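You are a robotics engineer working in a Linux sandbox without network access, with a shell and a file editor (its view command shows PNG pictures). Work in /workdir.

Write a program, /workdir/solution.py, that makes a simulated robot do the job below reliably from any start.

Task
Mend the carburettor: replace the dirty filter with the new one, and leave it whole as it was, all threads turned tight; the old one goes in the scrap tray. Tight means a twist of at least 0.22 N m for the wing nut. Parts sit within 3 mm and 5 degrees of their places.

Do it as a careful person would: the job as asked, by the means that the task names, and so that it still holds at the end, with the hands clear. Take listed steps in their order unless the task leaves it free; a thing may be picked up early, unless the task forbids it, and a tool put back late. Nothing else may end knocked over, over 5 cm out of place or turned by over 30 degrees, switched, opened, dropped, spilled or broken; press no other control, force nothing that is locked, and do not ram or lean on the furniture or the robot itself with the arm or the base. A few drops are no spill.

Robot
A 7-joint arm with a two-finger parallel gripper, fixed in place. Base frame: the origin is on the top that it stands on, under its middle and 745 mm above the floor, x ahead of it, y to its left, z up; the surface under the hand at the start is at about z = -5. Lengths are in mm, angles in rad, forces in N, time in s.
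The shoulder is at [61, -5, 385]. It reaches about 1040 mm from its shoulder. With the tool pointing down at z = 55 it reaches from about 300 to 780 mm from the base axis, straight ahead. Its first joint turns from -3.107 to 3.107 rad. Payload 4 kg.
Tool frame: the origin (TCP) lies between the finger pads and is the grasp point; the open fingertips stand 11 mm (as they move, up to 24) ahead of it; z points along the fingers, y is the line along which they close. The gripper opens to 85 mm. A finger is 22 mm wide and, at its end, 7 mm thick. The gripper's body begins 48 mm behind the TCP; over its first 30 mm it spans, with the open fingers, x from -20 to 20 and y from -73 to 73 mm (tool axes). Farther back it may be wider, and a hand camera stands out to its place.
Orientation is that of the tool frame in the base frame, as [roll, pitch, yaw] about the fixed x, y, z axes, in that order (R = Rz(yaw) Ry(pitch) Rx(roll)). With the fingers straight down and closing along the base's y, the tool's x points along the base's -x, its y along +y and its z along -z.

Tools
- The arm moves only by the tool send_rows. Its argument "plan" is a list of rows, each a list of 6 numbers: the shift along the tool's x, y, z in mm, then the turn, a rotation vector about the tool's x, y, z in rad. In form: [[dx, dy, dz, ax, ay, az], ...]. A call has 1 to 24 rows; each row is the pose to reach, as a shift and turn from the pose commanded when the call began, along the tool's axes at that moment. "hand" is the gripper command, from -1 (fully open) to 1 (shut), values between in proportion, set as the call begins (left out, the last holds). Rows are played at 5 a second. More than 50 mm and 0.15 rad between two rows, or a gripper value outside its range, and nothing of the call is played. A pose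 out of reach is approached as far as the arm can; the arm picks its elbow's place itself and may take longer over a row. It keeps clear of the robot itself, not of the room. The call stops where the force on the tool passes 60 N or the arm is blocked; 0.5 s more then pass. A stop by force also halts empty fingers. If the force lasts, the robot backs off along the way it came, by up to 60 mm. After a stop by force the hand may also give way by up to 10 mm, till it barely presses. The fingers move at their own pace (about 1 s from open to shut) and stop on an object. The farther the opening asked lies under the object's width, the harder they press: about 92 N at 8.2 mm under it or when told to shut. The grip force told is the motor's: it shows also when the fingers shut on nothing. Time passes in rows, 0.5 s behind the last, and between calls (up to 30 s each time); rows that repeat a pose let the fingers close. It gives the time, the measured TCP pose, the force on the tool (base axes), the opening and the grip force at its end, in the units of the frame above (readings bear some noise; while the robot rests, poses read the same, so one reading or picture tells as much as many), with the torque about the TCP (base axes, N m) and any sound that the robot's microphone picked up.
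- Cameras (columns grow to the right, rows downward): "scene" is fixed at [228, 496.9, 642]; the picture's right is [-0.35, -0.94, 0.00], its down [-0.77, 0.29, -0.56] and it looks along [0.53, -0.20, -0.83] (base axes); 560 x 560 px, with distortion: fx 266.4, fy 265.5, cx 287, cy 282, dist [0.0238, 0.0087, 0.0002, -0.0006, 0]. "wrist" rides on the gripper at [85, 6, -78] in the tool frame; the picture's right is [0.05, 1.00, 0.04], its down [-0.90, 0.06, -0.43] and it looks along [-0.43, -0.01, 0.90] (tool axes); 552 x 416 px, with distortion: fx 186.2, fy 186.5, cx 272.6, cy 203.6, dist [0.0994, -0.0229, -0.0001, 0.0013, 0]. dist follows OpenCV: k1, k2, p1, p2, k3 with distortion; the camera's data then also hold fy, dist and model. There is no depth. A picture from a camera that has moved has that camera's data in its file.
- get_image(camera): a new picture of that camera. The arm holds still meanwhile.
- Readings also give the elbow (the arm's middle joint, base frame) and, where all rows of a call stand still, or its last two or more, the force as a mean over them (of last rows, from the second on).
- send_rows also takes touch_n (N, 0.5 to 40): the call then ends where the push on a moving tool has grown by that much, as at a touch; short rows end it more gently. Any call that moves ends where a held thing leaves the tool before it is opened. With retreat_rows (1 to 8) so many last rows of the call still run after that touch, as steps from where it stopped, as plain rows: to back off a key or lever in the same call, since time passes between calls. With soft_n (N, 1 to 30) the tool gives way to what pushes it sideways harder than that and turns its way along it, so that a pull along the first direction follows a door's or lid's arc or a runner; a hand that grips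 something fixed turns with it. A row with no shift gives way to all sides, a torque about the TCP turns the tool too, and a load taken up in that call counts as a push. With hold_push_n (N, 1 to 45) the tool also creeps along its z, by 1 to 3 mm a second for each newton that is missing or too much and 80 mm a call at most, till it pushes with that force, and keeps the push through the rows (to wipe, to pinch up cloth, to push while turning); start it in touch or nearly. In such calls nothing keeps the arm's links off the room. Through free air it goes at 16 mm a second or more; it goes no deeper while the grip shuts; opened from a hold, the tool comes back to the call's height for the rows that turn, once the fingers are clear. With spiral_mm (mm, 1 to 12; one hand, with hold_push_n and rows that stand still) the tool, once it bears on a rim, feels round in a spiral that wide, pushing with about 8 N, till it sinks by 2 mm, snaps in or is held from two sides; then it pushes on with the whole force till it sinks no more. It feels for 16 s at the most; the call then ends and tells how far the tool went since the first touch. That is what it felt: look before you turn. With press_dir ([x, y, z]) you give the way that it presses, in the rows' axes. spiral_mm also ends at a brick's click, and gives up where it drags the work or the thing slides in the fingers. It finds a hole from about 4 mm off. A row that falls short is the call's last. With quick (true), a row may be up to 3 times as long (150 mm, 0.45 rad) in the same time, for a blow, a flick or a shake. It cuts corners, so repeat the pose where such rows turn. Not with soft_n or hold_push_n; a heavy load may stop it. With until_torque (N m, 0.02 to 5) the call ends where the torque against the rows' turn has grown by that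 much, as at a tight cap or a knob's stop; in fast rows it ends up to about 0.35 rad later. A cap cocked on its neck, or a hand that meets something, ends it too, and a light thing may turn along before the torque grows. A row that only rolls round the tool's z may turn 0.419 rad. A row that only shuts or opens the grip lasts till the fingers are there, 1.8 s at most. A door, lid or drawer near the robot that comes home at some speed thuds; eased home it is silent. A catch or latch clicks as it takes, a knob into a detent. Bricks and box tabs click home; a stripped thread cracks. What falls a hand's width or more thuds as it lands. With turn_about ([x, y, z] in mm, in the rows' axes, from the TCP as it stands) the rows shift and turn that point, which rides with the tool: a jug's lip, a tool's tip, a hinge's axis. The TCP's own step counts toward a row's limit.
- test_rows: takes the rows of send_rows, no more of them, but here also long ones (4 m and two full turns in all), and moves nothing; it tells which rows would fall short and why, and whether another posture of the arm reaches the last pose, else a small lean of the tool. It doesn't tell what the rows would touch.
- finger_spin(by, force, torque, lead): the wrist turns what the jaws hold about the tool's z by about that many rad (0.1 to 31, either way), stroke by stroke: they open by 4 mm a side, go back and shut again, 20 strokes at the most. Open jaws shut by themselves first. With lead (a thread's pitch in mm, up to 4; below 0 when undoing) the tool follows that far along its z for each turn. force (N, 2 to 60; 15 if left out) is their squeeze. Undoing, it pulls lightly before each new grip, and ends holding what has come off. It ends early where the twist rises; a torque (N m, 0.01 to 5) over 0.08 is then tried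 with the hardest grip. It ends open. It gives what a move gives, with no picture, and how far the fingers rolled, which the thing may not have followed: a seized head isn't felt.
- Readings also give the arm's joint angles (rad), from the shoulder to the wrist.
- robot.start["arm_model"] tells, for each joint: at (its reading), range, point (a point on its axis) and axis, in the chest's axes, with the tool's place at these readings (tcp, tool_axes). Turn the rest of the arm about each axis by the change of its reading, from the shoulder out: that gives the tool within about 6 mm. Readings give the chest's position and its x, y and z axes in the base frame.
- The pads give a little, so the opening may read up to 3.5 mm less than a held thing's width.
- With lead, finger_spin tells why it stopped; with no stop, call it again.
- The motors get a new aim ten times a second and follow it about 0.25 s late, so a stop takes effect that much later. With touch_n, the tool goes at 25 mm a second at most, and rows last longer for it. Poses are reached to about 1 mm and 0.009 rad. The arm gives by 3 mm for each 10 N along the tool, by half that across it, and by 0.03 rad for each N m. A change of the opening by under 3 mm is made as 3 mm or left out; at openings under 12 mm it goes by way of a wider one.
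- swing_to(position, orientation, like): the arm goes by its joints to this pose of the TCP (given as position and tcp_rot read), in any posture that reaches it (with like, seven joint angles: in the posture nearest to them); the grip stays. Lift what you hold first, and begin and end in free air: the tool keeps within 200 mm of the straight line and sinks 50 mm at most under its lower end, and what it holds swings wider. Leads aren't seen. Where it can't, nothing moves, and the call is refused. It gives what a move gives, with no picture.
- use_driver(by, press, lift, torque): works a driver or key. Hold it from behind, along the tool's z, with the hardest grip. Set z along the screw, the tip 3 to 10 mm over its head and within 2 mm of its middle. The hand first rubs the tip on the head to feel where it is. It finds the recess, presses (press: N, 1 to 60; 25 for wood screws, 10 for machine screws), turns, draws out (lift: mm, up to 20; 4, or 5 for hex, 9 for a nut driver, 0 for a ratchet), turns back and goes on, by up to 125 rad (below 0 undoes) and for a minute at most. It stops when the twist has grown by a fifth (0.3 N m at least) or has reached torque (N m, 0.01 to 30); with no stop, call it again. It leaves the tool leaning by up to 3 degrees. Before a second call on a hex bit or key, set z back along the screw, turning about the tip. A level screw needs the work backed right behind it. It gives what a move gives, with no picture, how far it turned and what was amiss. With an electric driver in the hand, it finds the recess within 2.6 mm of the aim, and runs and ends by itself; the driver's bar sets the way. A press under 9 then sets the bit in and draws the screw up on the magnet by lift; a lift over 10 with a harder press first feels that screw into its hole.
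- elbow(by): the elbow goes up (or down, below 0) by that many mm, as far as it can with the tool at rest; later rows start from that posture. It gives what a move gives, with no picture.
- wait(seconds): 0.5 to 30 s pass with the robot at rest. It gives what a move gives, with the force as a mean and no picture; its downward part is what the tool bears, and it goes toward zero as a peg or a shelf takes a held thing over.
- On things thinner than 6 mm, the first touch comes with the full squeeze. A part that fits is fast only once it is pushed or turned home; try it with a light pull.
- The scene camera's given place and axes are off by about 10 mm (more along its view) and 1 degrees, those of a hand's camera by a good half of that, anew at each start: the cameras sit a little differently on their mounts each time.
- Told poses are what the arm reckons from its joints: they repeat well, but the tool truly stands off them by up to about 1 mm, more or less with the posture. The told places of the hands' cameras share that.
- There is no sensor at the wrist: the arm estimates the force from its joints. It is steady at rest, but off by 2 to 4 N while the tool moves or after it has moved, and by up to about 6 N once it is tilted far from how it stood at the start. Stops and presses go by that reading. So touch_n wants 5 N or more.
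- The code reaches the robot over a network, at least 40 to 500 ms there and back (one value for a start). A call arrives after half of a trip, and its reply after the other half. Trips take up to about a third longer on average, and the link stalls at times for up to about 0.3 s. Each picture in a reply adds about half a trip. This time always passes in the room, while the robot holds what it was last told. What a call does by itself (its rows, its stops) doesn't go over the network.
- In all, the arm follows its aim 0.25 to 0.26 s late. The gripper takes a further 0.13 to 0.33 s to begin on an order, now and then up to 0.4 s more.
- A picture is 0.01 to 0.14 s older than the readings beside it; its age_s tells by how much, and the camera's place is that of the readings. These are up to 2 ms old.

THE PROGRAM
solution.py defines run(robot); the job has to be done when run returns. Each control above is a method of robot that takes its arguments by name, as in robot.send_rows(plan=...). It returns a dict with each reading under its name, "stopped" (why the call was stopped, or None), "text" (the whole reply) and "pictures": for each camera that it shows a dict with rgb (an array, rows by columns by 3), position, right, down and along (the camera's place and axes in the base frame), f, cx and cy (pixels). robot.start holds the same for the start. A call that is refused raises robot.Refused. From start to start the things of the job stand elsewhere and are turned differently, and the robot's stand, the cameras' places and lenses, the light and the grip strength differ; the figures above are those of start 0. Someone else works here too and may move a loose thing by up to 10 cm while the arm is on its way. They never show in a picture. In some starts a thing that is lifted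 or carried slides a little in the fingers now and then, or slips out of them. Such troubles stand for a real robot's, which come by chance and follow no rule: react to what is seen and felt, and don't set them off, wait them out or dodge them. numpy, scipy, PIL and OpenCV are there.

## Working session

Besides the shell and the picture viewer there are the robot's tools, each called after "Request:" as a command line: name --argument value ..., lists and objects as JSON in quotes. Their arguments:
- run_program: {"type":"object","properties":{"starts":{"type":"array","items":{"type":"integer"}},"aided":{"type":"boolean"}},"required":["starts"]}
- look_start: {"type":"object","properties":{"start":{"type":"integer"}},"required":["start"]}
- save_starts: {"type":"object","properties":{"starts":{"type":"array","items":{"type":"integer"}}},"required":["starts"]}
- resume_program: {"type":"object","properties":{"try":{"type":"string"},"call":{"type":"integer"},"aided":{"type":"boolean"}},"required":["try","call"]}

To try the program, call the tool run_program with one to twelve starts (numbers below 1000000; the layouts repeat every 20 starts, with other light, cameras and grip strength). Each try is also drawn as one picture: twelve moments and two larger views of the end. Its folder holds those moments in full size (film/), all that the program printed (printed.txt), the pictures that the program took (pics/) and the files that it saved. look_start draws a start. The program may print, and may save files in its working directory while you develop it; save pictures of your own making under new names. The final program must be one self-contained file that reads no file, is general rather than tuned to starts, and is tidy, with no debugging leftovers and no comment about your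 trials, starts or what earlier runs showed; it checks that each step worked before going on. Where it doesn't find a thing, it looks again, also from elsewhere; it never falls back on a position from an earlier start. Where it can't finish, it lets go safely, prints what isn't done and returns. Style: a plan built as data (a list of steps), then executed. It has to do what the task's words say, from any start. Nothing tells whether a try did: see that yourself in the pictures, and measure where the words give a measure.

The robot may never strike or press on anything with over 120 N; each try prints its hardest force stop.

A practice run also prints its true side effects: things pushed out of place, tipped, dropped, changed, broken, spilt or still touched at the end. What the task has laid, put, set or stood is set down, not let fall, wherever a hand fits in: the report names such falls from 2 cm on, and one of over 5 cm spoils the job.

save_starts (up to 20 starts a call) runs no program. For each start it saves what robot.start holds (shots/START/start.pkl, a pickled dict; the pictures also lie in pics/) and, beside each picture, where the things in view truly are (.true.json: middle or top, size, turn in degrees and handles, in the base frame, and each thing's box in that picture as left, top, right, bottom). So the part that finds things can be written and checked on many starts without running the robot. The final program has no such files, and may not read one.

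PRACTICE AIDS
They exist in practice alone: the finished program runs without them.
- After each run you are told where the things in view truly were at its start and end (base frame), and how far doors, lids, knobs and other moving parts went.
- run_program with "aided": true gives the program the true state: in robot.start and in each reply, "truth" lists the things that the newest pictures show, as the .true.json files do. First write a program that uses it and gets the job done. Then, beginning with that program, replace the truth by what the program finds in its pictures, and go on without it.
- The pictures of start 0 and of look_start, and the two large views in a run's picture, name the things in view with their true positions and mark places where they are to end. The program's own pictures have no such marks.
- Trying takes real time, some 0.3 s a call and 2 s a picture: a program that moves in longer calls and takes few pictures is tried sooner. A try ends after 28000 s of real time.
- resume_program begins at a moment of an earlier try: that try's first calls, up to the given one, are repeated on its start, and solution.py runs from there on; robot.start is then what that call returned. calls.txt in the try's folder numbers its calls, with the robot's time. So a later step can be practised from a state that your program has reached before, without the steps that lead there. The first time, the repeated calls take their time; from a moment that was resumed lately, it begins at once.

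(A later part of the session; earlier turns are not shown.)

```bash
cd /workdir && cat src/i_job.py
```

```text
# ---------------------------------------------------------------------------------- the job

FOOT_HALF, FOOT_HEIGHT, BODY_HALF = (66.0, 47.0), 10.0, (50.0, 40.0)
PLATE_DEPTH, PLATE_LIP, PLATE_THICKNESS = 47.5, 6.0, 8.0
STUD_RISE, STUD_RADIUS = 9.0, 3.0
THREAD_PITCH, THREAD_LENGTH = 1.0, 7.0
NUT_SWING_OPENING, NEARLY_UPRIGHT = 44.0, 0.42
TIGHT_TWIST = 1.0
HIGH_VIEW, CRUISE_CEILING = 400.0, 340.0


def apart(one, other):
    """How far two poses of a part are apart: level distance, height and angle."""
    return (length((one.p - other.p)[:2]), abs(one.p[2] - other.p[2]),
            max(abs(wrap(one.yaw - other.yaw, PI)), length(one.rot[:, 2] - other.rot[:, 2])))


def agree(one, other, distance, height, angle):
    return all(np.less(apart(one, other), (distance, height, angle)))


class Job:
    def __init__(self, robot):
        self.arm = Arm(robot)
        self.scene = self.seat = self.lid = self.tray = self.dirty = self.new = None
        self.nuts = []
        self.load = self.grip = self.held = None
        self.troubles = 0

    # ------------------------------------------------------------------------------ moving

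    def rise_for(self, goal, margin=16.0):
        """Go up as far as the way to a pose asks for; gives the height to arrive at."""
        arm = self.arm
        points = hand_points(arm.opening)
        if self.load:
            points = np.r_[points, self.held.out(self.load.foot())]
        rooms = {}
        for z in np.arange(goal.p[2], max(goal.p[2], CRUISE_CEILING) + 1, 10):
            way = arm.path(arm.aim.raised_to(max(z, arm.aim.p[2])), goal.raised_to(z), 12.0)
            rooms[z] = self.scene.clearance(np.vstack([p.out(points) for p in way]), self.load)
            if rooms[z] > margin:
                break
        z = max(rooms, key=lambda level: rooms[level] - 0.05 * level)
        if z > arm.aim.p[2] + 1:
            arm.move(arm.aim.raised_to(z), 20.0)
        return z

    def travel(self, goal, descend=True, margin=16.0):
        """Go up as far as needed, across, and gently down to a pose."""
        if not self.load:
            self.arm.unwind()
        z = self.rise_for(goal, margin)
        self.arm.move(goal.raised_to(z), 20.0 if self.load else 35.0, exact=True)
        if descend and z > goal.p[2]:
            self.arm.move(goal, 5.0, touch_n=12.0)

    def look_at(self, point, height, aside=0.0):
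        self.travel(self.scene.vantage(point, height, aside, self.arm.eye))
        if self.arm.asked < WIDE_OPEN:
            self.arm.set_opening(WIDE_OPEN)
        return self.arm.look()

    def tour(self):
        """Places along the bench to look down on."""
        return [self.scene.bench.frame.out([x, y, 0])
                for x, y in ((-250, 0), (0, 60), (250, 0), (250, -220), (0, -220), (-250, -220))]

    # ------------------------------------------------------------------------------ handling

    def close_up(self, part):
        """A picture from above a part, or from beside the carburettor if it lies under that.

        After each trouble it is taken from a little elsewhere.
        """
        aside = 2.7 * self.scene.way_out(part, part.pose.p + oval(0, 10, 8)[0])
        aside += toward(2.4 * self.troubles) * min(12 * self.troubles, 30)
        return self.look_at(part.pose.p, part.view_height, aside)

    def sightings(self, part):
        """Pictures from above likely places of a part, each with a guess of its pose."""
        last, tried = part.pose, []
        views = (self.look_at(point, height) for point, height in
                 [(at_height(last.p, self.scene.bench.z), HIGH_VIEW - 100)]
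                 + [(point, HIGH_VIEW - 50) for point in self.tour()])
        spotted = (list(part.spot(view, self.scene)) for view in views)
        for guesses in chain([part.haunts(self.scene)], spotted):
            for guess in guesses:
                if not any(agree(guess, other, 6.0, 6.0, 0.15) for other in tried):
                    tried.append(guess)
                    part.pose = guess
                    with suppress(Trouble):
                        yield self.close_up(part), guess
                    part.pose = last

    def locate(self, part):
        """Find a part where it was last, or else around there, or else anywhere on the bench."""
        yaw = part.pose.yaw
        for view, guess in self.sightings(part):
            pose = part.measure(view, guess)
            if pose:
                reverse = abs(wrap(pose.yaw - yaw)) > PI / 2 and pose.tilt < PI / 4
                part.pose = pose.turned(pose.rot[:, 2] * PI * reverse)
                return
        raise Trouble(f"the {part.name} is nowhere to be seen")

    def choose(self, part, options, exact):
        """The grip and the place for a part that was just located.

        If no grip will do both here and there, the part is first shifted to a handier place.
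        """
        grip, goal = self.scene.handling(part, part.usable_grips(exact), options)
        if grip is None:
            self.make_handy(part, [grip for grip in part.usable_grips(exact)
                                   if self.scene.best_place(part, grip, options)[1]])
            grip, goal = self.scene.handling(part, part.usable_grips(exact), options)
        if grip is None:
            raise Trouble(f"the hand has no room or reach for the {part.name}")
        return grip, goal

    def make_handy(self, part, wanted):
        """Shift a part to where one of the wanted grips will do, if need be feeling for room."""
        places = self.scene.free_places(part, part.stance(), wanted) if wanted else []
        for daring in (0.0, 30.0, 60.0, 90.0):
            grip, goal = self.scene.handling(part, part.grips(), places, daring)
            if grip:
                self.transfer(part, grip, goal)
                return

    def pick_up(self, part, grip):
        """Grip a part that was just located, and lift it."""
        arm, scene = self.arm, self.scene
        if part.pose.rot[2, 2] > np.cos(0.03):
            part.pose = flat(part.pose.p, part.pose.yaw, part.pose.scale)
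        tool = part.pose.carry(grip.tool)
        hand = tool.out(hand_points(grip.open_to))
        aside = scene.way_out(part, hand)
        upward = UP - tool.rot[:, 1] * tool.rot[2, 1]
        arm.set_opening(grip.open_to)
        self.travel(tool.shifted(aside + upward * (20 if aside.any() else 45)))
        self.expect_in_place(part)
        if arm.glide(tool, 2.5, touch_n=8.0) and length(arm.tool.p - tool.p) > 2.5:
            arm.glide(tool.shifted(aside + upward * 20), 5.0)
            raise Trouble(f"the fingers meet something at the {part.name}")
        self.expect_in_place(part)
        arm.set_opening(grip.shut_to)
        if not arm.gripping or abs(arm.opening - grip.width) > (13 if grip.rough else 5):
            arm.set_opening(grip.open_to)
            arm.glide(tool.shifted(aside + upward * 20), 5.0)
            raise Trouble(f"the fingers miss the {part.name}")
        centred = part.pose.seen_from(tool)
        self.load, self.grip = part, grip
        self.held = centred.shifted((part.pose.seen_from(arm.tool).p - centred.p) * [1, 0, 1])
        aside = scene.way_out(part, np.r_[hand, part.pose.out(part.foot())])
        if aside.any():
            arm.move(tool.shifted(UP * 4))
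            arm.move(tool.shifted(UP * 4 + aside), 4.0, touch_n=15.0)
        if arm.feel(tool.p[2] + part.hover + 6, 30.0):
            raise Trouble(f"the {part.name} doesn't come up")
        self.sense_load()

    def expect_in_place(self, part):
        seen = part.track(self.arm.look(), part.pose, False)
        if seen is None or not agree(seen, part.pose, 3.5, 5.0, 0.07):
            raise Trouble(f"the {part.name} is no longer where it was")

    def sense_load(self):
        """See how the load sits in the fingers now."""
        arm, part = self.arm, self.load
        seen = part.track(arm.look(), arm.tool.carry(self.held), True) if arm.gripping else None
        if seen is None:
            raise Trouble(f"the {part.name} isn't seen in the fingers")
        before, part.pose, self.held = self.held, seen, seen.seen_from(arm.tool)
        if not agree(before, self.held, 12.0, 10.0, 0.15):
            raise Trouble(f"the {part.name} has slid far in the fingers")

    def bring_over(self, goal):
        """Hold the load just above its goal."""
        above = goal.shifted(UP * self.load.hover)
        self.rise_for(tool_for(above, self.held))
        self.sense_load()
        self.travel(tool_for(above, self.held), descend=False)
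        self.sense_load()
        self.arm.move(tool_for(above, self.held).raised_to(self.arm.aim.p[2]), 10.0)
        for _ in range(4):
            self.arm.move(tool_for(above, self.held), 5.0, exact=True, touch_n=10.0)
            self.sense_load()
            if agree(self.load.pose, above, 1.0, 3.0, 0.02):
                break

    def lower(self, goal, snug):
        """Lower the load till it bears, which must be at its goal's height.

        On the rim of a snug seat, it feels around for the way in.
        """
        arm, z = self.arm, tool_for(goal, self.held).p[2]
        slack = 2.5 if snug else 11.0
        arm.feel(z - 8)
        if snug and arm.tool.p[2] > z + slack:
            arm.play([arm.aim] * 2, hold_push_n=12.0, spiral_mm=4.0)
        if arm.tool.p[2] > z + slack + 1:
            raise Trouble(f"the {self.load.name} bears on something too soon")

    def release(self):
        arm, part = self.arm, self.load
        part.pose = arm.tool.carry(self.held)
        arm.set_opening(self.grip.open_to)
        self.load = None
        arm.move(arm.aim.shifted(UP * 45), 10.0)

    def put_down(self, goal, snug=False):
        self.bring_over(goal)
        self.lower(goal, snug)
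        self.release()

    def transfer(self, part, grip, goal, snug=False):
        self.pick_up(part, grip)
        self.put_down(goal, snug)
        self.locate(part)

    def parking_place(self, grip):
        """Where on the bare bench to set down the load, held with this grip."""
        part = self.load
        part.pose = self.arm.tool.carry(self.held)
        _, goal = self.scene.best_place(part, grip, self.scene.free_places(part, part.stance()))
        if goal is None:
            raise Trouble(f"there is no room for the {part.name}")
        return goal

    def park_load(self):
        """Set the load down level, however it sits in the fingers."""
        self.put_down(self.parking_place(replace(self.grip, tool=ORIGIN.seen_from(self.held))))

    def park_by_touch(self):
        """Set down a load that can't be seen, and let the bench level it."""
        tool = self.parking_place(self.grip).carry(self.grip.tool)
        self.travel(tool.shifted(UP * 70), margin=70.0)
        for force in (6.0, 18.0):
            self.arm.feel(tool.p[2] - 6, force)
        self.release()

    def park_on_the_spot(self):
        self.arm.feel(self.scene.bench.z + 15)
        self.release()

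    def let_go(self):
        """Free the hand without letting anything fall, and raise it."""
        arm = self.arm
        if self.scene and (arm.gripping or not self.load):
            self.scene.mishaps.append(arm.tool)
        for way in (self.park_load, self.park_by_touch, self.park_on_the_spot):
            if self.load and arm.gripping:
                with suppress(Trouble):
                    way()
        if self.load:
            self.load.pose, self.load = arm.tool.carry(self.held), None
        if arm.squeeze > 6:
            arm.set_opening(min(arm.opening + 14, WIDE_OPEN))
        arm.glide(arm.aim.raised_to(max(arm.aim.p[2], 200.0)), 5.0, touch_n=20.0)

    # ------------------------------------------------------------------------------ threads

    def grip_level(self, nut):
        return self.seat.p[2] + nut.run_out + NUT_GRIP_HEIGHT

    def grip_on_stud(self, nut, way):
        """Put the open fingers around a nut on its stud; gives the length of the first stroke."""
        arm = self.arm
        end = azimuth(nut.stud) + way * PI / 2
        stroke = 0.6 + (way * (end - nut.pose.yaw) - 0.6) % PI
        tool = pointing_down(at_height(nut.stud, self.grip_level(nut)), end - way * stroke)
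        arm.set_opening(NUT_SWING_OPENING)
        self.travel(tool.shifted(UP * 35))
        arm.move(tool, 4.0, exact=True, touch_n=10.0)
        return stroke

    def stroke(self, nut, angle, **options):
        """Shut the fingers on the nut's hub and turn it; tells whether its twist ended the turn."""
        run_out = np.clip(nut.run_out + THREAD_PITCH * angle / (2 * PI), 0, THREAD_LENGTH)
        stopped = self.arm.roll(angle, run_out - nut.run_out, 0.0, **options)
        nut.run_out = run_out
        if not self.arm.gripping or abs(self.arm.opening - 2 * NUT_HUB_RADIUS) > 5:
            nut.missed = True
            raise Trouble(f"the fingers miss the {nut.name}")
        if stopped and "torque" not in stopped:
            raise Trouble(stopped)
        return bool(stopped)

    def swing_back(self, nut, angle):
        self.arm.set_opening(NUT_SWING_OPENING)
        stopped = self.arm.roll(angle, self.grip_level(nut) - self.arm.aim.p[2])
        if stopped:
            raise Trouble(stopped)

    def leave_on_stud(self, nut):
        self.load, nut.pose = None, nut.on_thread(self.arm.tool.yaw)
        self.arm.set_opening(NUT_SWING_OPENING)
        self.arm.move(self.arm.aim.shifted(UP * 35), 10.0)

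    def thread_holds(self):
        """Try the gripped nut with a light pull."""
        arm, before = self.arm, self.arm.aim
        level = arm.tool.p[2]
        arm.feel(before.p[2] + 8, 10.0)
        holds = arm.gripping and arm.tool.p[2] < level + 2.5
        if holds:
            arm.glide(before)
        return holds

    def unscrew(self, nut):
        arm = self.arm
        angle = self.grip_on_stud(nut, 1)
        for _ in range(24):
            self.stroke(nut, angle)
            held = nut.on_thread(arm.tool.yaw).seen_from(arm.tool)
            if nut.run_out > 2 * THREAD_PITCH and not self.thread_holds():
                self.load, self.grip, self.held = nut, next(nut.grips()), held
                return
            angle = PI
            self.swing_back(nut, -angle)
        raise Trouble(f"the {nut.name} doesn't come off")

    def stand_up(self, nut):
        """Tip a fallen nut from one way of resting to the next, till it rocks onto its foot."""
        for roll, tipped in ((UPSIDE_DOWN, PROPPED), (PROPPED, LYING), (LYING, NEARLY_UPRIGHT)):
            if nut.roll == roll:
                places = self.scene.free_places(nut, nut_stance(tipped, nut.pose.scale))
                self.transfer(nut, *self.choose(nut, places, True))
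        if nut.roll != UPRIGHT:
            raise Trouble(f"the {nut.name} doesn't stand upright")

    def start_thread(self, nut):
        """Set a nut on its stud and turn it on till the thread holds."""
        arm = self.arm
        nut.run_out = THREAD_LENGTH
        on_tip = nut.on_thread(azimuth(nut.stud) + PI / 2)
        self.pick_up(nut, self.choose(nut, [Places(on_tip)], True)[0])
        if self.held.rot[0, 0] < 0:
            self.held = self.held.turned(UP * PI)
        for nudge in either_way(1.5, 1):
            goal = on_tip.shifted(on_tip.rot[:, 0] * nudge)
            self.bring_over(goal)
            self.lower(goal, False)
            arm.glide(arm.aim.shifted(-UP * 1.2))
            stopped = arm.roll(-PI - 0.6, -0.6 * THREAD_PITCH, pace=0.14, about=nut.stud)
            if not stopped and self.thread_holds():
                nut.run_out += min(arm.tool.p[2] - self.grip_level(nut), 0)
                self.leave_on_stud(nut)
                return
        raise Trouble(f"the {nut.name} doesn't take the thread")

    def run_down(self, nut):
        """Turn a threaded nut down to the lid and tighten it."""
        arm = self.arm
        angle = self.grip_on_stud(nut, -1)
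        end = arm.aim.yaw - angle
        for _ in range(24):
            if self.stroke(nut, -angle, pace=0.14, until_torque=0.5) and self.tighten():
                self.leave_on_stud(nut)
                return
            remaining = wrap(arm.aim.yaw - end - PI / 2) + PI / 2
            angle = remaining + PI * (remaining < 0.6)
            self.swing_back(nut, angle - remaining)
        raise Trouble(f"the {nut.name} doesn't come tight")

    def tighten(self):
        """Turn on by small steps; tells whether the nut then resists firmly."""
        for _ in range(20):
            self.arm.roll(-0.04)
            if self.arm.twist > TIGHT_TWIST:
                return True
        return False

    # ------------------------------------------------------------------------------ the steps

    def find_carburettor(self):
        arm = self.arm
        heading = float(azimuth(arm.tool.p))
        arm.move(arm.aim.raised_to(max(arm.aim.p[2], FREE_HEIGHT)))
        for swing in (0.0, -0.6, 0.6, -1.2, 1.2):
            place = at_height(SHOULDER, FREE_HEIGHT) + toward(heading + swing) * 540
            arm.move(pointing_down(place, heading + swing, 0.2))
            arm.unwind()
            score, self.seat = spot_lid(arm.look(), LID_HEIGHT)
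            if score > 0.5:
                return
        raise Trouble("the carburettor is nowhere to be seen")

    def sight_lid(self, stations):
        """Marks of the lid from camera places (x, y, height in its axes, and a turn of the hand)."""
        marks = []
        for *place, swing in stations:
            camera = pointing_down(self.seat.out(place), azimuth(self.seat.p) + swing)
            self.arm.move(replace(camera, p=camera.out(-self.arm.eye)))
            view = self.arm.look()
            score, pose = match_stripes(view, self.seat, 40, np.arange(-2, 3) * 0.02,
                                        np.arange(0.82, 1.19, 0.03))
            if score > 0.45:
                marks.append(fit_lid(view, pose, freedom(10, 10, 0.02, 0.1))[1])
        if len(marks) < len(stations) - 1:
            raise Trouble("the lid's stripes aren't seen clearly")
        return marks

    def calibrate(self, marks, height_free):
        """Fit the lid's pose and the camera's mount to the marks from several pictures."""
        self.seat, self.arm.mount = adjust(self.seat, marks, freedom(20, height_free, 0, 0.1, 0.04),
                                           np.array([6, 6, 8, 0.012, 0.012, 0.012]))

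    def measure_carburettor(self):
        """Find the lid's exact seat, and with it how the camera truly sits on the hand."""
        arm = self.arm
        if self.seat.rot[:, 1] @ toward(azimuth(self.seat.p)) < 0:
            self.seat = self.seat.turned(UP * PI)
        marks = self.sight_lid([(50, 10, 220, -1.4), (-50, 10, 220, 1.4), (0, 50, 190, 0.0)])
        self.calibrate(marks, 10.0)

        over_knob = KNOB_HEIGHT * self.seat.scale + tip_reach(14.0)
        arm.set_opening(14.0)
        arm.move(pointing_down(self.seat.p + UP * (over_knob + 30), self.seat.yaw + PI / 2), 20.0)
        touches = []
        while len(touches) < 2 or abs(touches[-1] - touches[-2]) > 1.5:
            if len(touches) > 4 or not arm.feel(self.seat.p[2] + over_knob - 25):
                raise Trouble("the lid's knob isn't felt")
            touches.append(arm.tool.p[2])
            arm.glide(arm.aim.shifted(UP * 6))
        self.seat = self.seat.raised_to(np.mean(touches[-2:]) - over_knob)
        self.calibrate(marks, 0.0)
        arm.move(arm.aim.shifted(UP * 20))
        arm.set_opening(WIDE_OPEN)

        marks += self.sight_lid([(70, 45, 140, -0.5), (45, -20, 145, -2.0), (0, -10, 150, 0.0),
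                                 (-70, 45, 140, 0.5), (-45, -20, 145, 2.0)])
        self.calibrate(marks, 0.0)
        misses = np.concatenate([m.misses(self.seat, arm.mount) for m in marks])
        if np.median(np.abs(misses)) > 0.8:
            raise Trouble("the pictures of the lid don't agree")

    def filter_seat(self):
        return replace(self.seat, p=self.seat.out([0, 0, RING_HEIGHT - PLATE_DEPTH]))

    def survey_bench(self):
        """Find the tray, the new filter and the bare bench."""
        seat = self.seat
        self.lid, self.dirty = Lid(seat), Filter("dirty filter", self.filter_seat(), False)
        bench = Bench(flat(seat.out([0, 0, -LID_HEIGHT]), seat.yaw))
        base = replace(seat, p=bench.frame.p)
        plate = Thing("plate", replace(seat, p=seat.out(-UP * PLATE_DEPTH)), (LID_SPINE, 0),
                      LID_RADIUS, PLATE_LIP, PLATE_THICKNESS)
        fixed = [Thing("foot", base, FOOT_HALF, 0.0, FOOT_HEIGHT),
                 Thing("body", base, BODY_HALF, 0.0, LID_HEIGHT - PLATE_DEPTH)]
        fixed += [Thing("stud", replace(seat, p=seat.out([x, 0, 0])), (0, 0), STUD_RADIUS,
                        STUD_RISE, PLATE_DEPTH) for x in (-STUD_OFFSET, STUD_OFFSET)]
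        self.scene = Scene(bench, plate, [*fixed, self.lid, self.dirty])
        views = [self.look_at(point, HIGH_VIEW) for point in self.tour()]
        bench.learn_colour(views)

        self.tray = Thing("scrap tray", seat, (0, 0), 0.0, 0.0, TRAY_HEIGHT, TRAY_WALL, TRAY_FLOOR)
        self.note_tray(views)
        self.new = Filter("new filter", seat.raised_to(bench.z + RING_HEIGHT * seat.scale), True)
        found = [fit_ring(view, pose, freedom(10, 2, 0, 0.1))
                 for view in views for pose in self.new.spot(view, self.scene)]
        if not found:
            raise Trouble("the new filter is nowhere to be seen")
        self.new.pose = best_of(found)[1]
        self.scene.things += [self.tray, self.new]
        bench.chart(views, self.scene.things)

    def note_tray(self, views):
        """Take the tray's outline from the picture that shows it most nearly from above."""
        found = [(length((tray[0].p - view.camera.p)[:2]), *tray)
                 for view in views for tray in spot_trays(view, self.scene.bench)]
        if not found:
            raise Trouble("the scrap tray isn't seen")
        _, self.tray.pose, self.tray.half = min(found, key=lambda f: f[0])

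    def find_nuts(self):
        nuts = []
        for name, x in (("left wing nut", -STUD_OFFSET), ("right wing nut", STUD_OFFSET)):
            place = self.seat.out([x, 0, NUT_HUB_HEIGHT])
            guess = Nut(name, replace(self.seat, p=place), self.lid)
            pose = guess.measure(self.close_up(guess), guess.pose)
            if pose is None or not guess.at_stud(pose):
                raise Trouble(f"the {name} isn't seen")
            nuts.append(Nut(name, pose, self.lid))
        self.nuts = nuts
        self.scene.things += nuts
        left, right = (nut.stud for nut in nuts)
        self.seat = flat(at_height((left + right) / 2, self.seat.p[2]),
                         np.arctan2(*(right - left)[1::-1]), self.seat.scale)

    def lay_aside(self, part):
        """Bring a part that is loose on the carburettor to the bench."""
        self.locate(part)
        if part.pose.p[2] > self.scene.plate.pose.p[2]:
            places = self.scene.free_places(part, part.stance())
            self.transfer(part, *self.choose(part, places, False))
        if part.pose.p[2] > self.scene.plate.pose.p[2]:
            raise Trouble(f"the {part.name} doesn't lie on the bench")

    def take_off_nut(self, index):
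        nut = self.nuts[index]
        self.locate(nut)
        if nut.at_stud(nut.pose):
            self.unscrew(nut)
            self.park_load()
        self.lay_aside(nut)

    def take_off_lid(self):
        self.lay_aside(self.lid)

    def in_tray(self, part):
        feet = part.pose.out(part.foot())
        return (self.tray.outside(feet).max() < 0
                and feet[:, 2].max() < self.scene.bench.z + TRAY_FLOOR + 10)

    def look_at_tray(self):
        try:
            self.note_tray([self.look_at(self.tray.pose.p, 300.0)])
        except Trouble:
            self.note_tray([self.look_at(point, HIGH_VIEW) for point in self.tour()])

    def tray_places(self, part):
        floor = self.scene.bench.z + TRAY_FLOOR + part.below * part.pose.scale
        middle = flat(at_height(self.tray.pose.p, floor), self.tray.pose.yaw, part.pose.scale)
        shifts = grid(16, 16, 4).reshape(-1, 3) @ middle.rot.T
        margins = -self.tray.outside(middle.out(part.foot()) + shifts[:, None]).max(axis=1)
        merits = 10 * np.sqrt(np.maximum(margins - TRAY_WALL, 0))
        return [Places(middle.turned(UP * angle), shifts, merits) for angle in (0, PI)]

    def scrap_dirty_filter(self):
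        self.look_at_tray()
        self.locate(self.dirty)
        if not self.in_tray(self.dirty):
            self.transfer(self.dirty, *self.choose(self.dirty, self.tray_places(self.dirty), False))
            self.look_at_tray()
        if not self.in_tray(self.dirty):
            raise Trouble("the dirty filter doesn't lie in the tray")

    def seat_part(self, part, seats):
        """Bring a part to its seat, unless it is there, and see that it sits right."""
        self.locate(part)
        if not agree(part.pose, seats[0], 2.0, 2.0, 0.025):
            self.transfer(part, *self.choose(part, [Places(s) for s in seats], True), snug=True)
        if not agree(part.pose, seats[0], 2.0, 2.0, 0.025):
            raise Trouble(f"the {part.name} doesn't sit in its place")
        part.pose = seats[0]

    def fit_new_filter(self):
        self.seat_part(self.new, [self.filter_seat(), self.filter_seat().turned(UP * PI)])

    def put_on_lid(self):
        self.seat_part(self.lid, [self.seat])

    def screw_on_nut(self, index):
        nut = self.nuts[index]
        self.locate(nut)
        self.stand_up(nut)
        if not nut.at_stud(nut.pose):
            self.start_thread(nut)
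            self.locate(nut)
        if not nut.at_stud(nut.pose):
            raise Trouble(f"the {nut.name} isn't on its stud")
        self.run_down(nut)

    def stand_clear(self):
        self.look_at(self.seat.p, 280.0)


PLAN = [
    ("find the carburettor", Job.find_carburettor),
    ("measure the carburettor", Job.measure_carburettor),
    ("survey the bench", Job.survey_bench),
    ("find the wing nuts", Job.find_nuts),
    ("take off the left wing nut", Job.take_off_nut, 0),
    ("take off the right wing nut", Job.take_off_nut, 1),
    ("take off the lid", Job.take_off_lid),
    ("put the dirty filter in the scrap tray", Job.scrap_dirty_filter),
    ("fit the new filter", Job.fit_new_filter),
    ("put the lid back", Job.put_on_lid),
    ("screw the left wing nut tight", Job.screw_on_nut, 0),
    ("screw the right wing nut tight", Job.screw_on_nut, 1),
    ("stand clear", Job.stand_clear),
]
ATTEMPTS = 10


def attempt(job, name, step, *arguments):
    """Do a step, freeing the hand and beginning it anew after a trouble; tells if it is done."""
    troubles = (Trouble, job.arm.robot.Refused)
    for count in range(ATTEMPTS):
        job.troubles = count
        try:
            step(job, *arguments)
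            return True
        except troubles as trouble:
            print(f"{name}: {trouble}")
            with suppress(*troubles):
                job.let_go()
    return False


def run(robot):
    job = Job(robot)
    for index, entry in enumerate(PLAN):
        if not attempt(job, *entry):
            print("Not done: " + "; ".join(name for name, *_ in PLAN[index:]) + ".")
            return
    print("The filter is replaced and both wing nuts are tight.")
```

```bash
cd /workdir && cat src/a_geometry.py src/b_fit.py src/c_lid.py src/d_nut.py
```

```text
"""Replace the carburettor's dirty air filter with the new one.

Lengths are in mm, angles in rad and places in the base frame. The job is the list PLAN at the
end of the file; each step is a method of Job that checks its own result.
"""
from contextlib import suppress
from copy import copy
from dataclasses import dataclass, field, replace
from functools import partial
from itertools import chain, product

import cv2
import numpy as np
from scipy import ndimage
from scipy.optimize import least_squares
from scipy.spatial.transform import Rotation

PI = np.pi
UP = np.array([0.0, 0.0, 1.0])


class Trouble(Exception):
    """A step can't be finished."""


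# ---------------------------------------------------------------------------------- geometry

def wrap(angle, period=2 * PI):
    return (angle + period / 2) % period - period / 2


def either_way(step, count):
    """Multiples of a step on both sides of zero, the smallest first."""
    return sorted(np.arange(-count, count + 1) * step, key=abs)


def turn(vector):
    return Rotation.from_rotvec(vector).as_matrix()


def turn_vector(rot):
    return Rotation.from_matrix(rot).as_rotvec()


def yawed(angle):
    return turn(UP * angle)


def toward(angle):
    return np.array([np.cos(angle), np.sin(angle), 0.0])


def at_height(point, z):
    return np.array([point[0], point[1], z], float)


def length(vector):
    return np.linalg.norm(vector, axis=-1)


@dataclass(frozen=True)
class Pose:
    """A place with axes; a part's pose also holds its size relative to its drawing."""
    p: np.ndarray
    rot: np.ndarray = field(default_factory=lambda: np.eye(3))
    scale: float = 1.0

    @property
    def yaw(self):
        flip = 1.0 if self.rot[2, 2] >= 0 else -1.0
        return np.arctan2(self.rot[1, 0] - flip * self.rot[0, 1],
                          self.rot[0, 0] + flip * self.rot[1, 1])

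    @property
    def tilt(self):
        return np.arccos(min(1.0, abs(self.rot[2, 2])))

    def out(self, points):
        return self.p + self.scale * np.asarray(points, float) @ self.rot.T

    def into(self, points):
        return (np.asarray(points, float) - self.p) @ self.rot / self.scale

    def carry(self, inner):
        return Pose(self.p + self.rot @ inner.p, self.rot @ inner.rot, inner.scale)

    def seen_from(self, frame):
        return Pose(frame.rot.T @ (self.p - frame.p), frame.rot.T @ self.rot, self.scale)

    def shifted(self, by):
        return replace(self, p=self.p + by)

    def raised_to(self, z):
        return replace(self, p=at_height(self.p, z))

    def turned(self, vector, about=None):
        about = self.p if about is None else about
        rot = turn(vector)
        return Pose(about + rot @ (self.p - about), rot @ self.rot, self.scale)


ORIGIN = Pose(np.zeros(3))


def flat(point, yaw, scale=1.0):
    return Pose(np.array(point, float), yawed(yaw), scale)


def pointing_down(point, yaw, lean=0.0):
    """The tool with its camera on the side of yaw, leant about its closing line."""
    return Pose(np.array(point, float), yawed(yaw) @ np.diag([1.0, -1, -1]) @ turn([0, lean, 0]))


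def tool_for(goal, held):
    """The tool's pose that brings a part, held as given, to its goal."""
    rot = goal.rot @ held.rot.T
    return Pose(goal.p - rot @ held.p, rot)


def grid(half_x, half_y, step):
    """Points of the plane z = 0 around the origin, by rows of y."""
    xs, ys = (np.arange(-round(h / step), round(h / step) + 1) * step for h in (half_x, half_y))
    x, y = np.meshgrid(xs, ys)
    return np.stack([x, y, np.zeros(x.shape)], axis=-1)


def spine_distance(points, half_spine):
    """Distance from the middle line of an oval with straight sides."""
    return np.hypot(np.maximum(np.abs(points[..., 0]) - half_spine, 0), points[..., 1])


def oval(half_spine, radius, count):
    """Evenly spread points of such an oval, and the outward normals there."""
    arc, side = PI * radius, 2 * half_spine
    along = (np.arange(count) * 2 * (arc + side) / count + arc / 2) % (2 * (arc + side))
    sign = np.where(along < arc + side, 1.0, -1.0)[:, None]
    along %= arc + side
    angle = np.minimum(along, arc) / radius - PI / 2
    normals = np.stack([np.cos(angle), np.sin(angle), 0 * angle], axis=-1)
    spine = np.outer(half_spine - np.maximum(along - arc, 0), [1, 0, 0])
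    return sign * (spine + radius * normals), sign * normals


# ---------------------------------------------------------------------------------- pictures

class View:
    """A wrist picture; mount is the camera's shift and turn off its told place, in tool axes."""

    def __init__(self, picture, tool, opening, mount):
        self.rgb = np.asarray(picture["rgb"], np.float32)
        self.tool, self.opening = tool, opening
        self.lens = np.array([[picture["f"], 0, picture["cx"]],
                              [0, picture.get("fy", picture["f"]), picture["cy"]], [0, 0, 1]])
        self.dist = np.array(picture.get("dist", np.zeros(5)), float)
        axes = np.column_stack([picture[key] for key in ("right", "down", "along")])
        self.told = Pose(np.array(picture["position"], float), turn(turn_vector(axes)))
        self.camera = self.mounted(mount)

    def mounted(self, mount):
        return self.told.shifted(self.tool.rot @ mount[:3]).turned(self.tool.rot @ mount[3:])

    def pixels(self, points):
        local = self.camera.into(points)
        depth = np.maximum(local[..., 2], 1e-3)
        x, y = local[..., 0] / depth, local[..., 1] / depth
        r2 = np.minimum(x * x + y * y, 3.0)
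        k1, k2, p1, p2, k3 = self.dist
        gain = 1 + r2 * (k1 + r2 * (k2 + r2 * k3))
        u = x * gain + 2 * p1 * x * y + p2 * (r2 + 2 * x * x)
        v = y * gain + p1 * (r2 + 2 * y * y) + 2 * p2 * x * y
        found = np.stack([u, v], axis=-1) * np.diag(self.lens)[:2] + self.lens[:2, 2]
        return np.where((r2 < 3.0)[..., None], found, -1000.0)

    def sample(self, points, image=None):
        """The picture's values where these points appear."""
        image = self.rgb if image is None else image
        where = self.pixels(points).astype(np.float32)
        table = where.reshape(-1, where.shape[-2], 2)
        values = cv2.remap(image, table, None, cv2.INTER_LINEAR, borderMode=cv2.BORDER_REPLICATE)
        return values.reshape(where.shape[:-1] + image.shape[2:])

    def shows(self, points):
        """Whether these points lie in the picture and not behind the hand."""
        where = self.pixels(points)
        size = np.array(self.rgb.shape[1::-1])
        visible = ((where > 1) & (where < size - 2)).all(axis=-1)
        eye = self.tool.into(self.camera.p)
        rays = self.tool.into(points) - eye
        for plane in (-13.0, 0.0, 13.0, 22.0):
            share = (plane - eye[0]) / np.minimum(rays[..., 0], -1e-6)
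            side = np.abs(eye[1] + share * rays[..., 1]) - self.opening / 2
            behind = tip_reach(self.opening) - eye[2] - share * rays[..., 2]
            pad = (behind > -2.5) & (side > -2) & (side < 10 + 0.5 * behind) & (plane < 20)
            link = (behind > 28) & (side > -2 - 0.9 * np.maximum(behind - 36, 0)) & (side < behind)
            visible &= ~((pad | link) & (share < 1))
        return visible

    def onto_level(self, points, z):
        """Where the lines of sight through these points meet the level z."""
        rays = np.asarray(points, float) - self.camera.p
        return self.camera.p + rays * (z - self.camera.p[2]) / rays[..., 2:]


def tip_reach(opening):
    """How far the fingertips stand ahead of the TCP at this opening."""
    return np.sqrt(57.15 ** 2 - (opening / 2 - 6) ** 2) - 32.9


def blur(image, sigma):
    return cv2.GaussianBlur(np.asarray(image, np.float32), (0, 0), sigma)


@dataclass
class Marks:
    """Short pieces of a part's lines (point and direction), and the rays they were seen along."""
    view: View
    points: np.ndarray
    tangents: np.ndarray
    rays: np.ndarray
    sought: int

    @classmethod
    def seen(cls, view, pose, points, normals, offsets, in_sight, clear):
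        points, normals, offsets = (a[in_sight & clear] for a in (points, normals, offsets))
        rays = view.camera.into(pose.out(points + normals * offsets[:, None]))
        return cls(view, points, np.cross(UP, normals), rays / length(rays)[:, None],
                   in_sight.sum())

    def misses(self, pose, mount=None):
        """By how many pixels each ray misses its line."""
        camera = self.view.camera if mount is None else self.view.mounted(mount)
        across = np.cross(pose.out(self.points) - camera.p, self.tangents @ pose.rot.T)
        return self.view.lens[0, 0] * np.sum(across @ camera.rot * self.rays, 1) / length(across)


def freedom(xy=0.0, z=0.0, tilt=0.0, yaw=0.0, scale=0.0):
    """How far a fit may be expected to move a pose."""
    return np.array([xy, xy, z, tilt, tilt, yaw, scale], float)


def adjust(pose, marks, free, mount_free=None, frame=None):
    """Fit a pose to the marks, and with mount_free also the camera's mount.

    The pose's freedom holds along and about the frame's axes, or else about its own origin.
    """
    spread = np.r_[free, np.zeros(6) if mount_free is None else mount_free]
    loose, frame = spread > 0, frame or Pose(pose.p)

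    def unpack(values):
        change = np.zeros(13)
        change[loose] = values * spread[loose]
        moved = pose.turned(frame.rot @ change[3:6], frame.p).shifted(frame.rot @ change[:3])
        return (replace(moved, scale=pose.scale * np.exp(change[6])),
                None if mount_free is None else change[7:])

    def residuals(values):
        guess = unpack(values)
        misses = np.concatenate([m.misses(*guess) for m in marks])
        return np.r_[np.sign(misses) * np.sqrt(np.log1p((misses / 0.6) ** 2)), values]

    return unpack(least_squares(residuals, np.zeros(loose.sum()), max_nfev=30).x)


def profiles(view, pose, points, normals, offsets, image=None):
    """The picture along short lines across a part's edges, and which of them are in sight."""
    lines = pose.out(points[:, None] + normals[:, None] * offsets[:, None])
    return view.sample(lines, image), view.shows(lines[:, [0, len(offsets) // 2, -1]]).all(axis=1)


def peak_places(curves, offsets):
    """The place and height of each curve's highest point, finer than the sampling."""
    rows = np.arange(len(curves))
    best = np.argmax(curves[:, 1:-1], axis=1) + 1
    left, top, right = (curves[rows, best + k] for k in (-1, 0, 1))
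    nudge = np.clip((right - left) / np.maximum(2 * (2 * top - left - right), 1e-6), -1, 1)
    return offsets[best] + nudge * (offsets[1] - offsets[0]), top


def peaks(score, spacing, count):
    """Row and column of the highest local maxima."""
    tops = np.argwhere(score == ndimage.maximum_filter(score, spacing))
    return [tuple(t) for t in tops[np.argsort(-score[tuple(tops.T)])[:count]]]


def edge_field(image, floor):
    """The direction of an image's edges as two channels, fading out where they are weak."""
    dy, dx = np.gradient(np.atleast_3d(blur(image, 0.8)), axis=(0, 1))
    doubled = np.dstack([(dx * dx - dy * dy).sum(axis=-1), (2 * dx * dy).sum(axis=-1)])
    return (doubled / (length(doubled) + floor ** 2)[..., None]).astype(np.float32)


def match_outline(view, plane, shape, size, step, reach, turns):
    """The best matches of a shape on a plane, as (score, pose).

    The shape tells how deep points lie within it; size is its radius.
    """
    points = plane.out(grid(reach + size, reach + size, step))
    edges = edge_field(view.sample(points), 8.0) * view.shows(points)[..., None]
    scores = []
    for angle in turns:
        inside = np.clip(shape(grid(size, size, step) @ yawed(angle)) / step + 0.5, 0, 1)
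        outline = edge_field(inside, 0.3)
        scores.append(cv2.matchTemplate(edges, outline, cv2.TM_CCORR) / length(outline).sum())
    best, angles = np.max(scores, axis=0), turns[np.argmax(scores, axis=0)]
    middle = (len(best) - 1) / 2
    return [(best[row, column],
             replace(plane.turned(UP * angles[row, column]),
                     p=plane.out([(column - middle) * step, (row - middle) * step, 0])))
            for row, column in peaks(best, 5, 6)]


def best_of(scored):
    return max(scored, key=lambda entry: entry[0])

# ---------------------------------------------------------------------------------- the lid
# Its origin is the middle of its flat top, with x toward one of its holes.

LID_SPINE, LID_RADIUS, LID_SKIRT = 38.5, 56.5, 8.5
LID_HEIGHT = 118.9
STUD_OFFSET = 57.9
KNOB_HALF, KNOB_HEIGHT = np.array([17.5, 12.0]), 15.5
STRIPES = ((25.1, 73.7), (33.7, 65.0), (42.4, 56.0))
STRIPE_WIDTH = 3.2


def redness(view):
    return view.rgb[..., 0] - view.rgb[..., 1]


def stripe_pattern(points):
    x, y = np.abs(points[..., 0]), np.abs(points[..., 1])
    return sum(np.exp(-((y - offset) / (0.7 * STRIPE_WIDTH)) ** 2) * (x < half)
               for offset, half in STRIPES).astype(np.float32)


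def thin_red(view, points, step):
    """Thin red lines on a patch of a plane."""
    red = blur(view.sample(points, redness(view)), 0.7)
    size = int(7.5 / step) | 1
    disc = cv2.getStructuringElement(cv2.MORPH_ELLIPSE, (size, size))
    lines = np.minimum(cv2.morphologyEx(red, cv2.MORPH_TOPHAT, disc), 40)
    return (lines - blur(lines, 3.5 / step)) * view.shows(points)


def without_red(view, lid):
    """The picture with the stripes and the knob of a lid in this pose painted out."""
    wiped, inner = copy(view), lid.out(oval(LID_SPINE, LID_RADIUS - 6, 60)[0])
    if view.shows(inner).sum() > 10:
        corners = view.pixels(inner).astype(np.int32)
        mask = cv2.fillConvexPoly(np.zeros(view.rgb.shape[:2], np.uint8),
                                  cv2.convexHull(corners[corners[:, 0] > -1000]), 1)
        red = redness(view)
        mask &= ndimage.binary_dilation(red > np.percentile(red[mask > 0], 35) + 14)
        wiped.rgb = np.float32(cv2.inpaint(np.uint8(view.rgb), mask, 2, cv2.INPAINT_TELEA))
    return wiped


def match_stripes(view, guess, reach, turns, sizes):
    """The best match of the stripes near a guess, as (score, pose)."""
    step, best = 1.25, (-1.0, guess)
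    patterns = {size: stripe_pattern(grid(86 * size, 52 * size, step) / size) for size in sizes}
    patterns = {size: p - blur(p, 3.5 / step) for size, p in patterns.items()}
    for angle in turns:
        frame = guess.turned(guess.rot[:, 2] * angle)
        patch = grid(86 * max(sizes) + reach, 52 * max(sizes) + reach, step)
        lines = thin_red(view, frame.out(patch), step)
        for size, pattern in patterns.items():
            score = cv2.matchTemplate(lines, pattern, cv2.TM_CCORR_NORMED)
            _, top, _, where = cv2.minMaxLoc(score)
            if top > best[0]:
                shift = (np.array(where) - (np.array(score.shape[::-1]) - 1) / 2) * step
                sight = frame.out([*shift, 0]) - view.camera.p
                best = (top, replace(frame, p=view.camera.p + sight / size))
    return best


def spot_lid(view, z, scale=1.0):
    """Search a whole picture for the lid near the level z; gives (score, pose)."""
    step = 1.5
    reach = 1.5 * (view.camera.p[2] - z)
    points = at_height(view.camera.p, z) + grid(reach, reach, step)
    lines = thin_red(view, points, step)
    dy, dx = np.gradient(lines)
    grain = [blur(cv2.resize(t, None, fx=0.25, fy=0.25, interpolation=cv2.INTER_AREA), 7)
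             for t in (dy * dy - dx * dx, -2 * dx * dy)]
    found = []
    for cell in peaks(np.hypot(*grain), 9, 3):
        middle = points[tuple(np.minimum(np.array(cell) * 4 + 2, len(points) - 1))]
        guess = flat(middle, np.arctan2(grain[1][cell], grain[0][cell]) / 2, scale)
        found.append(match_stripes(view, guess, 40, np.arange(-3, 4) * 0.025,
                                   np.arange(0.88, 1.13, 0.03)))
    return best_of(found)


def stripe_marks(view, pose):
    """Measure the stripes' middles and ends close to where the pose puts them."""
    red, offsets = redness(view), np.linspace(-4.4, 4.4, 23)
    middles = np.array([[x, side * y, 0] for y, half in STRIPES for side in (-1, 1)
                        for x in np.linspace(6 - half, half - 6, 12)])
    across = np.tile([0.0, 1, 0], (len(middles), 1))
    cuts = [profiles(view, pose, middles + [dx, 0, 0], across, offsets, red) for dx in (-3, 0, 3)]
    curves = np.mean([c for c, _ in cuts], axis=0)
    curves -= np.maximum(curves[:, :8].min(axis=1), curves[:, -8:].min(axis=1))[:, None]
    heights = curves.max(axis=1)
    weights = np.maximum(curves - 0.3 * heights[:, None], 0) + 1e-9
    shifts = weights @ offsets / weights.sum(axis=1)

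    ends = np.array([[end * half, side * y, 0] for y, half in STRIPES
                     for side in (-1, 1) for end in (-1, 1)])
    along = np.sign(ends) * [1, 0, 0]
    curves, in_sight = profiles(view, pose, ends, along, offsets, red)
    falls = -ndimage.gaussian_filter1d(curves, 1.5, axis=1, order=1, mode="nearest")
    end_shifts, steepness = peak_places(falls, offsets)
    return Marks.seen(view, pose, np.r_[middles, ends], np.r_[across, along],
                      np.r_[shifts, end_shifts], np.r_[cuts[0][1] & cuts[2][1], in_sight],
                      np.r_[heights > 8, steepness > 1.2])


def fit_lid(view, pose, free):
    """Refine the lid's pose in one picture; gives the pose and its marks."""
    for _ in range(3):
        marks = stripe_marks(view, pose)
        pose, _ = adjust(pose, [marks], free)
    return pose, marks


# ---------------------------------------------------------------------------------- wing nuts
# A nut's origin is the middle of the top of its hub, with x along its wings.

NUT_HUB_HEIGHT, NUT_HUB_RADIUS, NUT_WING_RISE, NUT_REACH = 10.0, 6.5, 7.0, 16.0
NUT_TIP_RISE, NUT_GRIP_HEIGHT = 3.5, 26.3
NUT_STEP = 0.25
UPRIGHT, LYING, PROPPED, UPSIDE_DOWN = 0.0, PI / 2, 2 * PI / 3, PI


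def nut_roll(pose):
    """The nearest of the ways in which a nut can rest."""
    return min(NUT_OUTLINES, key=lambda roll: abs(np.cos(roll) - pose.rot[2, 2]))


def nut_stance(roll, scale):
    """The pose of a nut on a floor at the origin, rolled that far about the line of its wings."""
    on_hub = max(NUT_HUB_HEIGHT * np.cos(roll), 0) + NUT_HUB_RADIUS * np.sin(roll)
    return Pose(UP * scale * max(on_hub, -NUT_WING_RISE * np.cos(roll)), turn([roll, 0, 0]), scale)


def winged_ring(points, radius, reach):
    wings = np.minimum(reach - np.abs(points[..., 0]), 1.5 - np.abs(points[..., 1]))
    return np.minimum(np.maximum(radius - length(points), wings), length(points) - 3)


def side_shape(points, roll):
    x = np.abs(points[..., 0])
    ends = np.sqrt(np.maximum(6 ** 2 - x ** 2, 0)) * abs(np.cos(roll))
    low = np.interp(x, [6, 6.4, 11.5, 15], [-10.3, -7.3, -4.7, 0.8]) * np.sin(roll) - ends
    high = np.maximum(np.interp(x, [5.4, 10, 15], [0, 7.2, 6.2]) * np.sin(roll), ends)
    return np.min([-points[..., 1] - low, high + points[..., 1], 15 - x], axis=0)


# For each way to rest: the shape from above, its height, and the turn after which it repeats.
NUT_OUTLINES = {
    UPRIGHT: (partial(winged_ring, radius=6.0, reach=15.5), 10.0, PI),
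    LYING: (partial(side_shape, roll=LYING), 6.5, 2 * PI),
    PROPPED: (partial(side_shape, roll=PROPPED), 6.5, 2 * PI),
    UPSIDE_DOWN: (partial(winged_ring, radius=7.0, reach=13.3), 17.0, PI),
}


def match_nuts(view, floor, scale, roll, step, reach):
    """The best matches of a nut on the floor around a point, as (score, pose)."""
    (shape, level, period), stance = NUT_OUTLINES[roll], nut_stance(roll, scale)
    found = match_outline(view, flat(floor + UP * level * scale, 0.0, scale), shape, 20, step,
                          reach, np.arange(0, period, 0.21 * step ** 2))
    return [(score, pose.raised_to(floor[2]).carry(stance)) for score, pose in found]


def bore_score(grey, step):
    """How much each place looks like a dark bore within a bright ring."""
    rises = []
    for angle in np.arange(16) * PI / 8:
        inner, outer = (cv2.warpAffine(grey, np.c_[np.eye(2), toward(angle)[:2] * radius / step],
                                       grey.shape[::-1], borderMode=cv2.BORDER_REPLICATE)
                        for radius in (2.3, 4.1))
        rises.append(outer - inner)
    rises = np.sort(rises, axis=0)
    return (rises[:6].mean(axis=0) + rises.mean(axis=0)) / 2


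def find_bore(view, guess, reach):
    """The nut's pose, moved within its plane onto the bore; gives (score, pose)."""
    points = guess.out(grid(reach + 5, reach + 5, NUT_STEP))
    score = blur(bore_score(np.log(view.sample(points)[..., 2] + 20), NUT_STEP), 1.0)
    score *= view.shows(points) & (length(points - guess.p) < reach)
    cell = np.unravel_index(score.argmax(), score.shape)
    return score[cell], replace(guess, p=points[cell])


def nut_slide(view, nut):
    """How far a gripped nut is clearly seen to have slid along the pads."""
    slides, image = np.arange(-9, 9.1, NUT_STEP), np.log(view.rgb + 10)
    middles = nut.p + slides[:, None, None] * view.tool.rot[:, 0]

    def steps(radius, angles):
        rays = np.array([toward(side * a) for a in angles for side in (1, -1)]) @ view.tool.rot.T
        inner, outer = (view.sample(middles + rays * (radius + r) * nut.scale, image)
                        for r in (-0.8, 0.8))
        return np.tanh((outer - inner) / 0.4)

    bore = np.sort(steps(3.1, np.linspace(0.9, PI, 8)).mean(axis=-1))[:, :10].mean(axis=1)
    rim = np.sort(np.abs(steps(5.6, np.linspace(2.1, 2.6, 4))).mean(axis=-1))[:, :6].mean(axis=1)
    scores = (bore + rim) * (np.minimum(bore, rim) > 0.3)
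    slide = 0.8 * (slides[scores.argmax()] - 0.5)
    return slide if scores.max() > 1.0 and abs(slide) > 1.5 else 0.0
```

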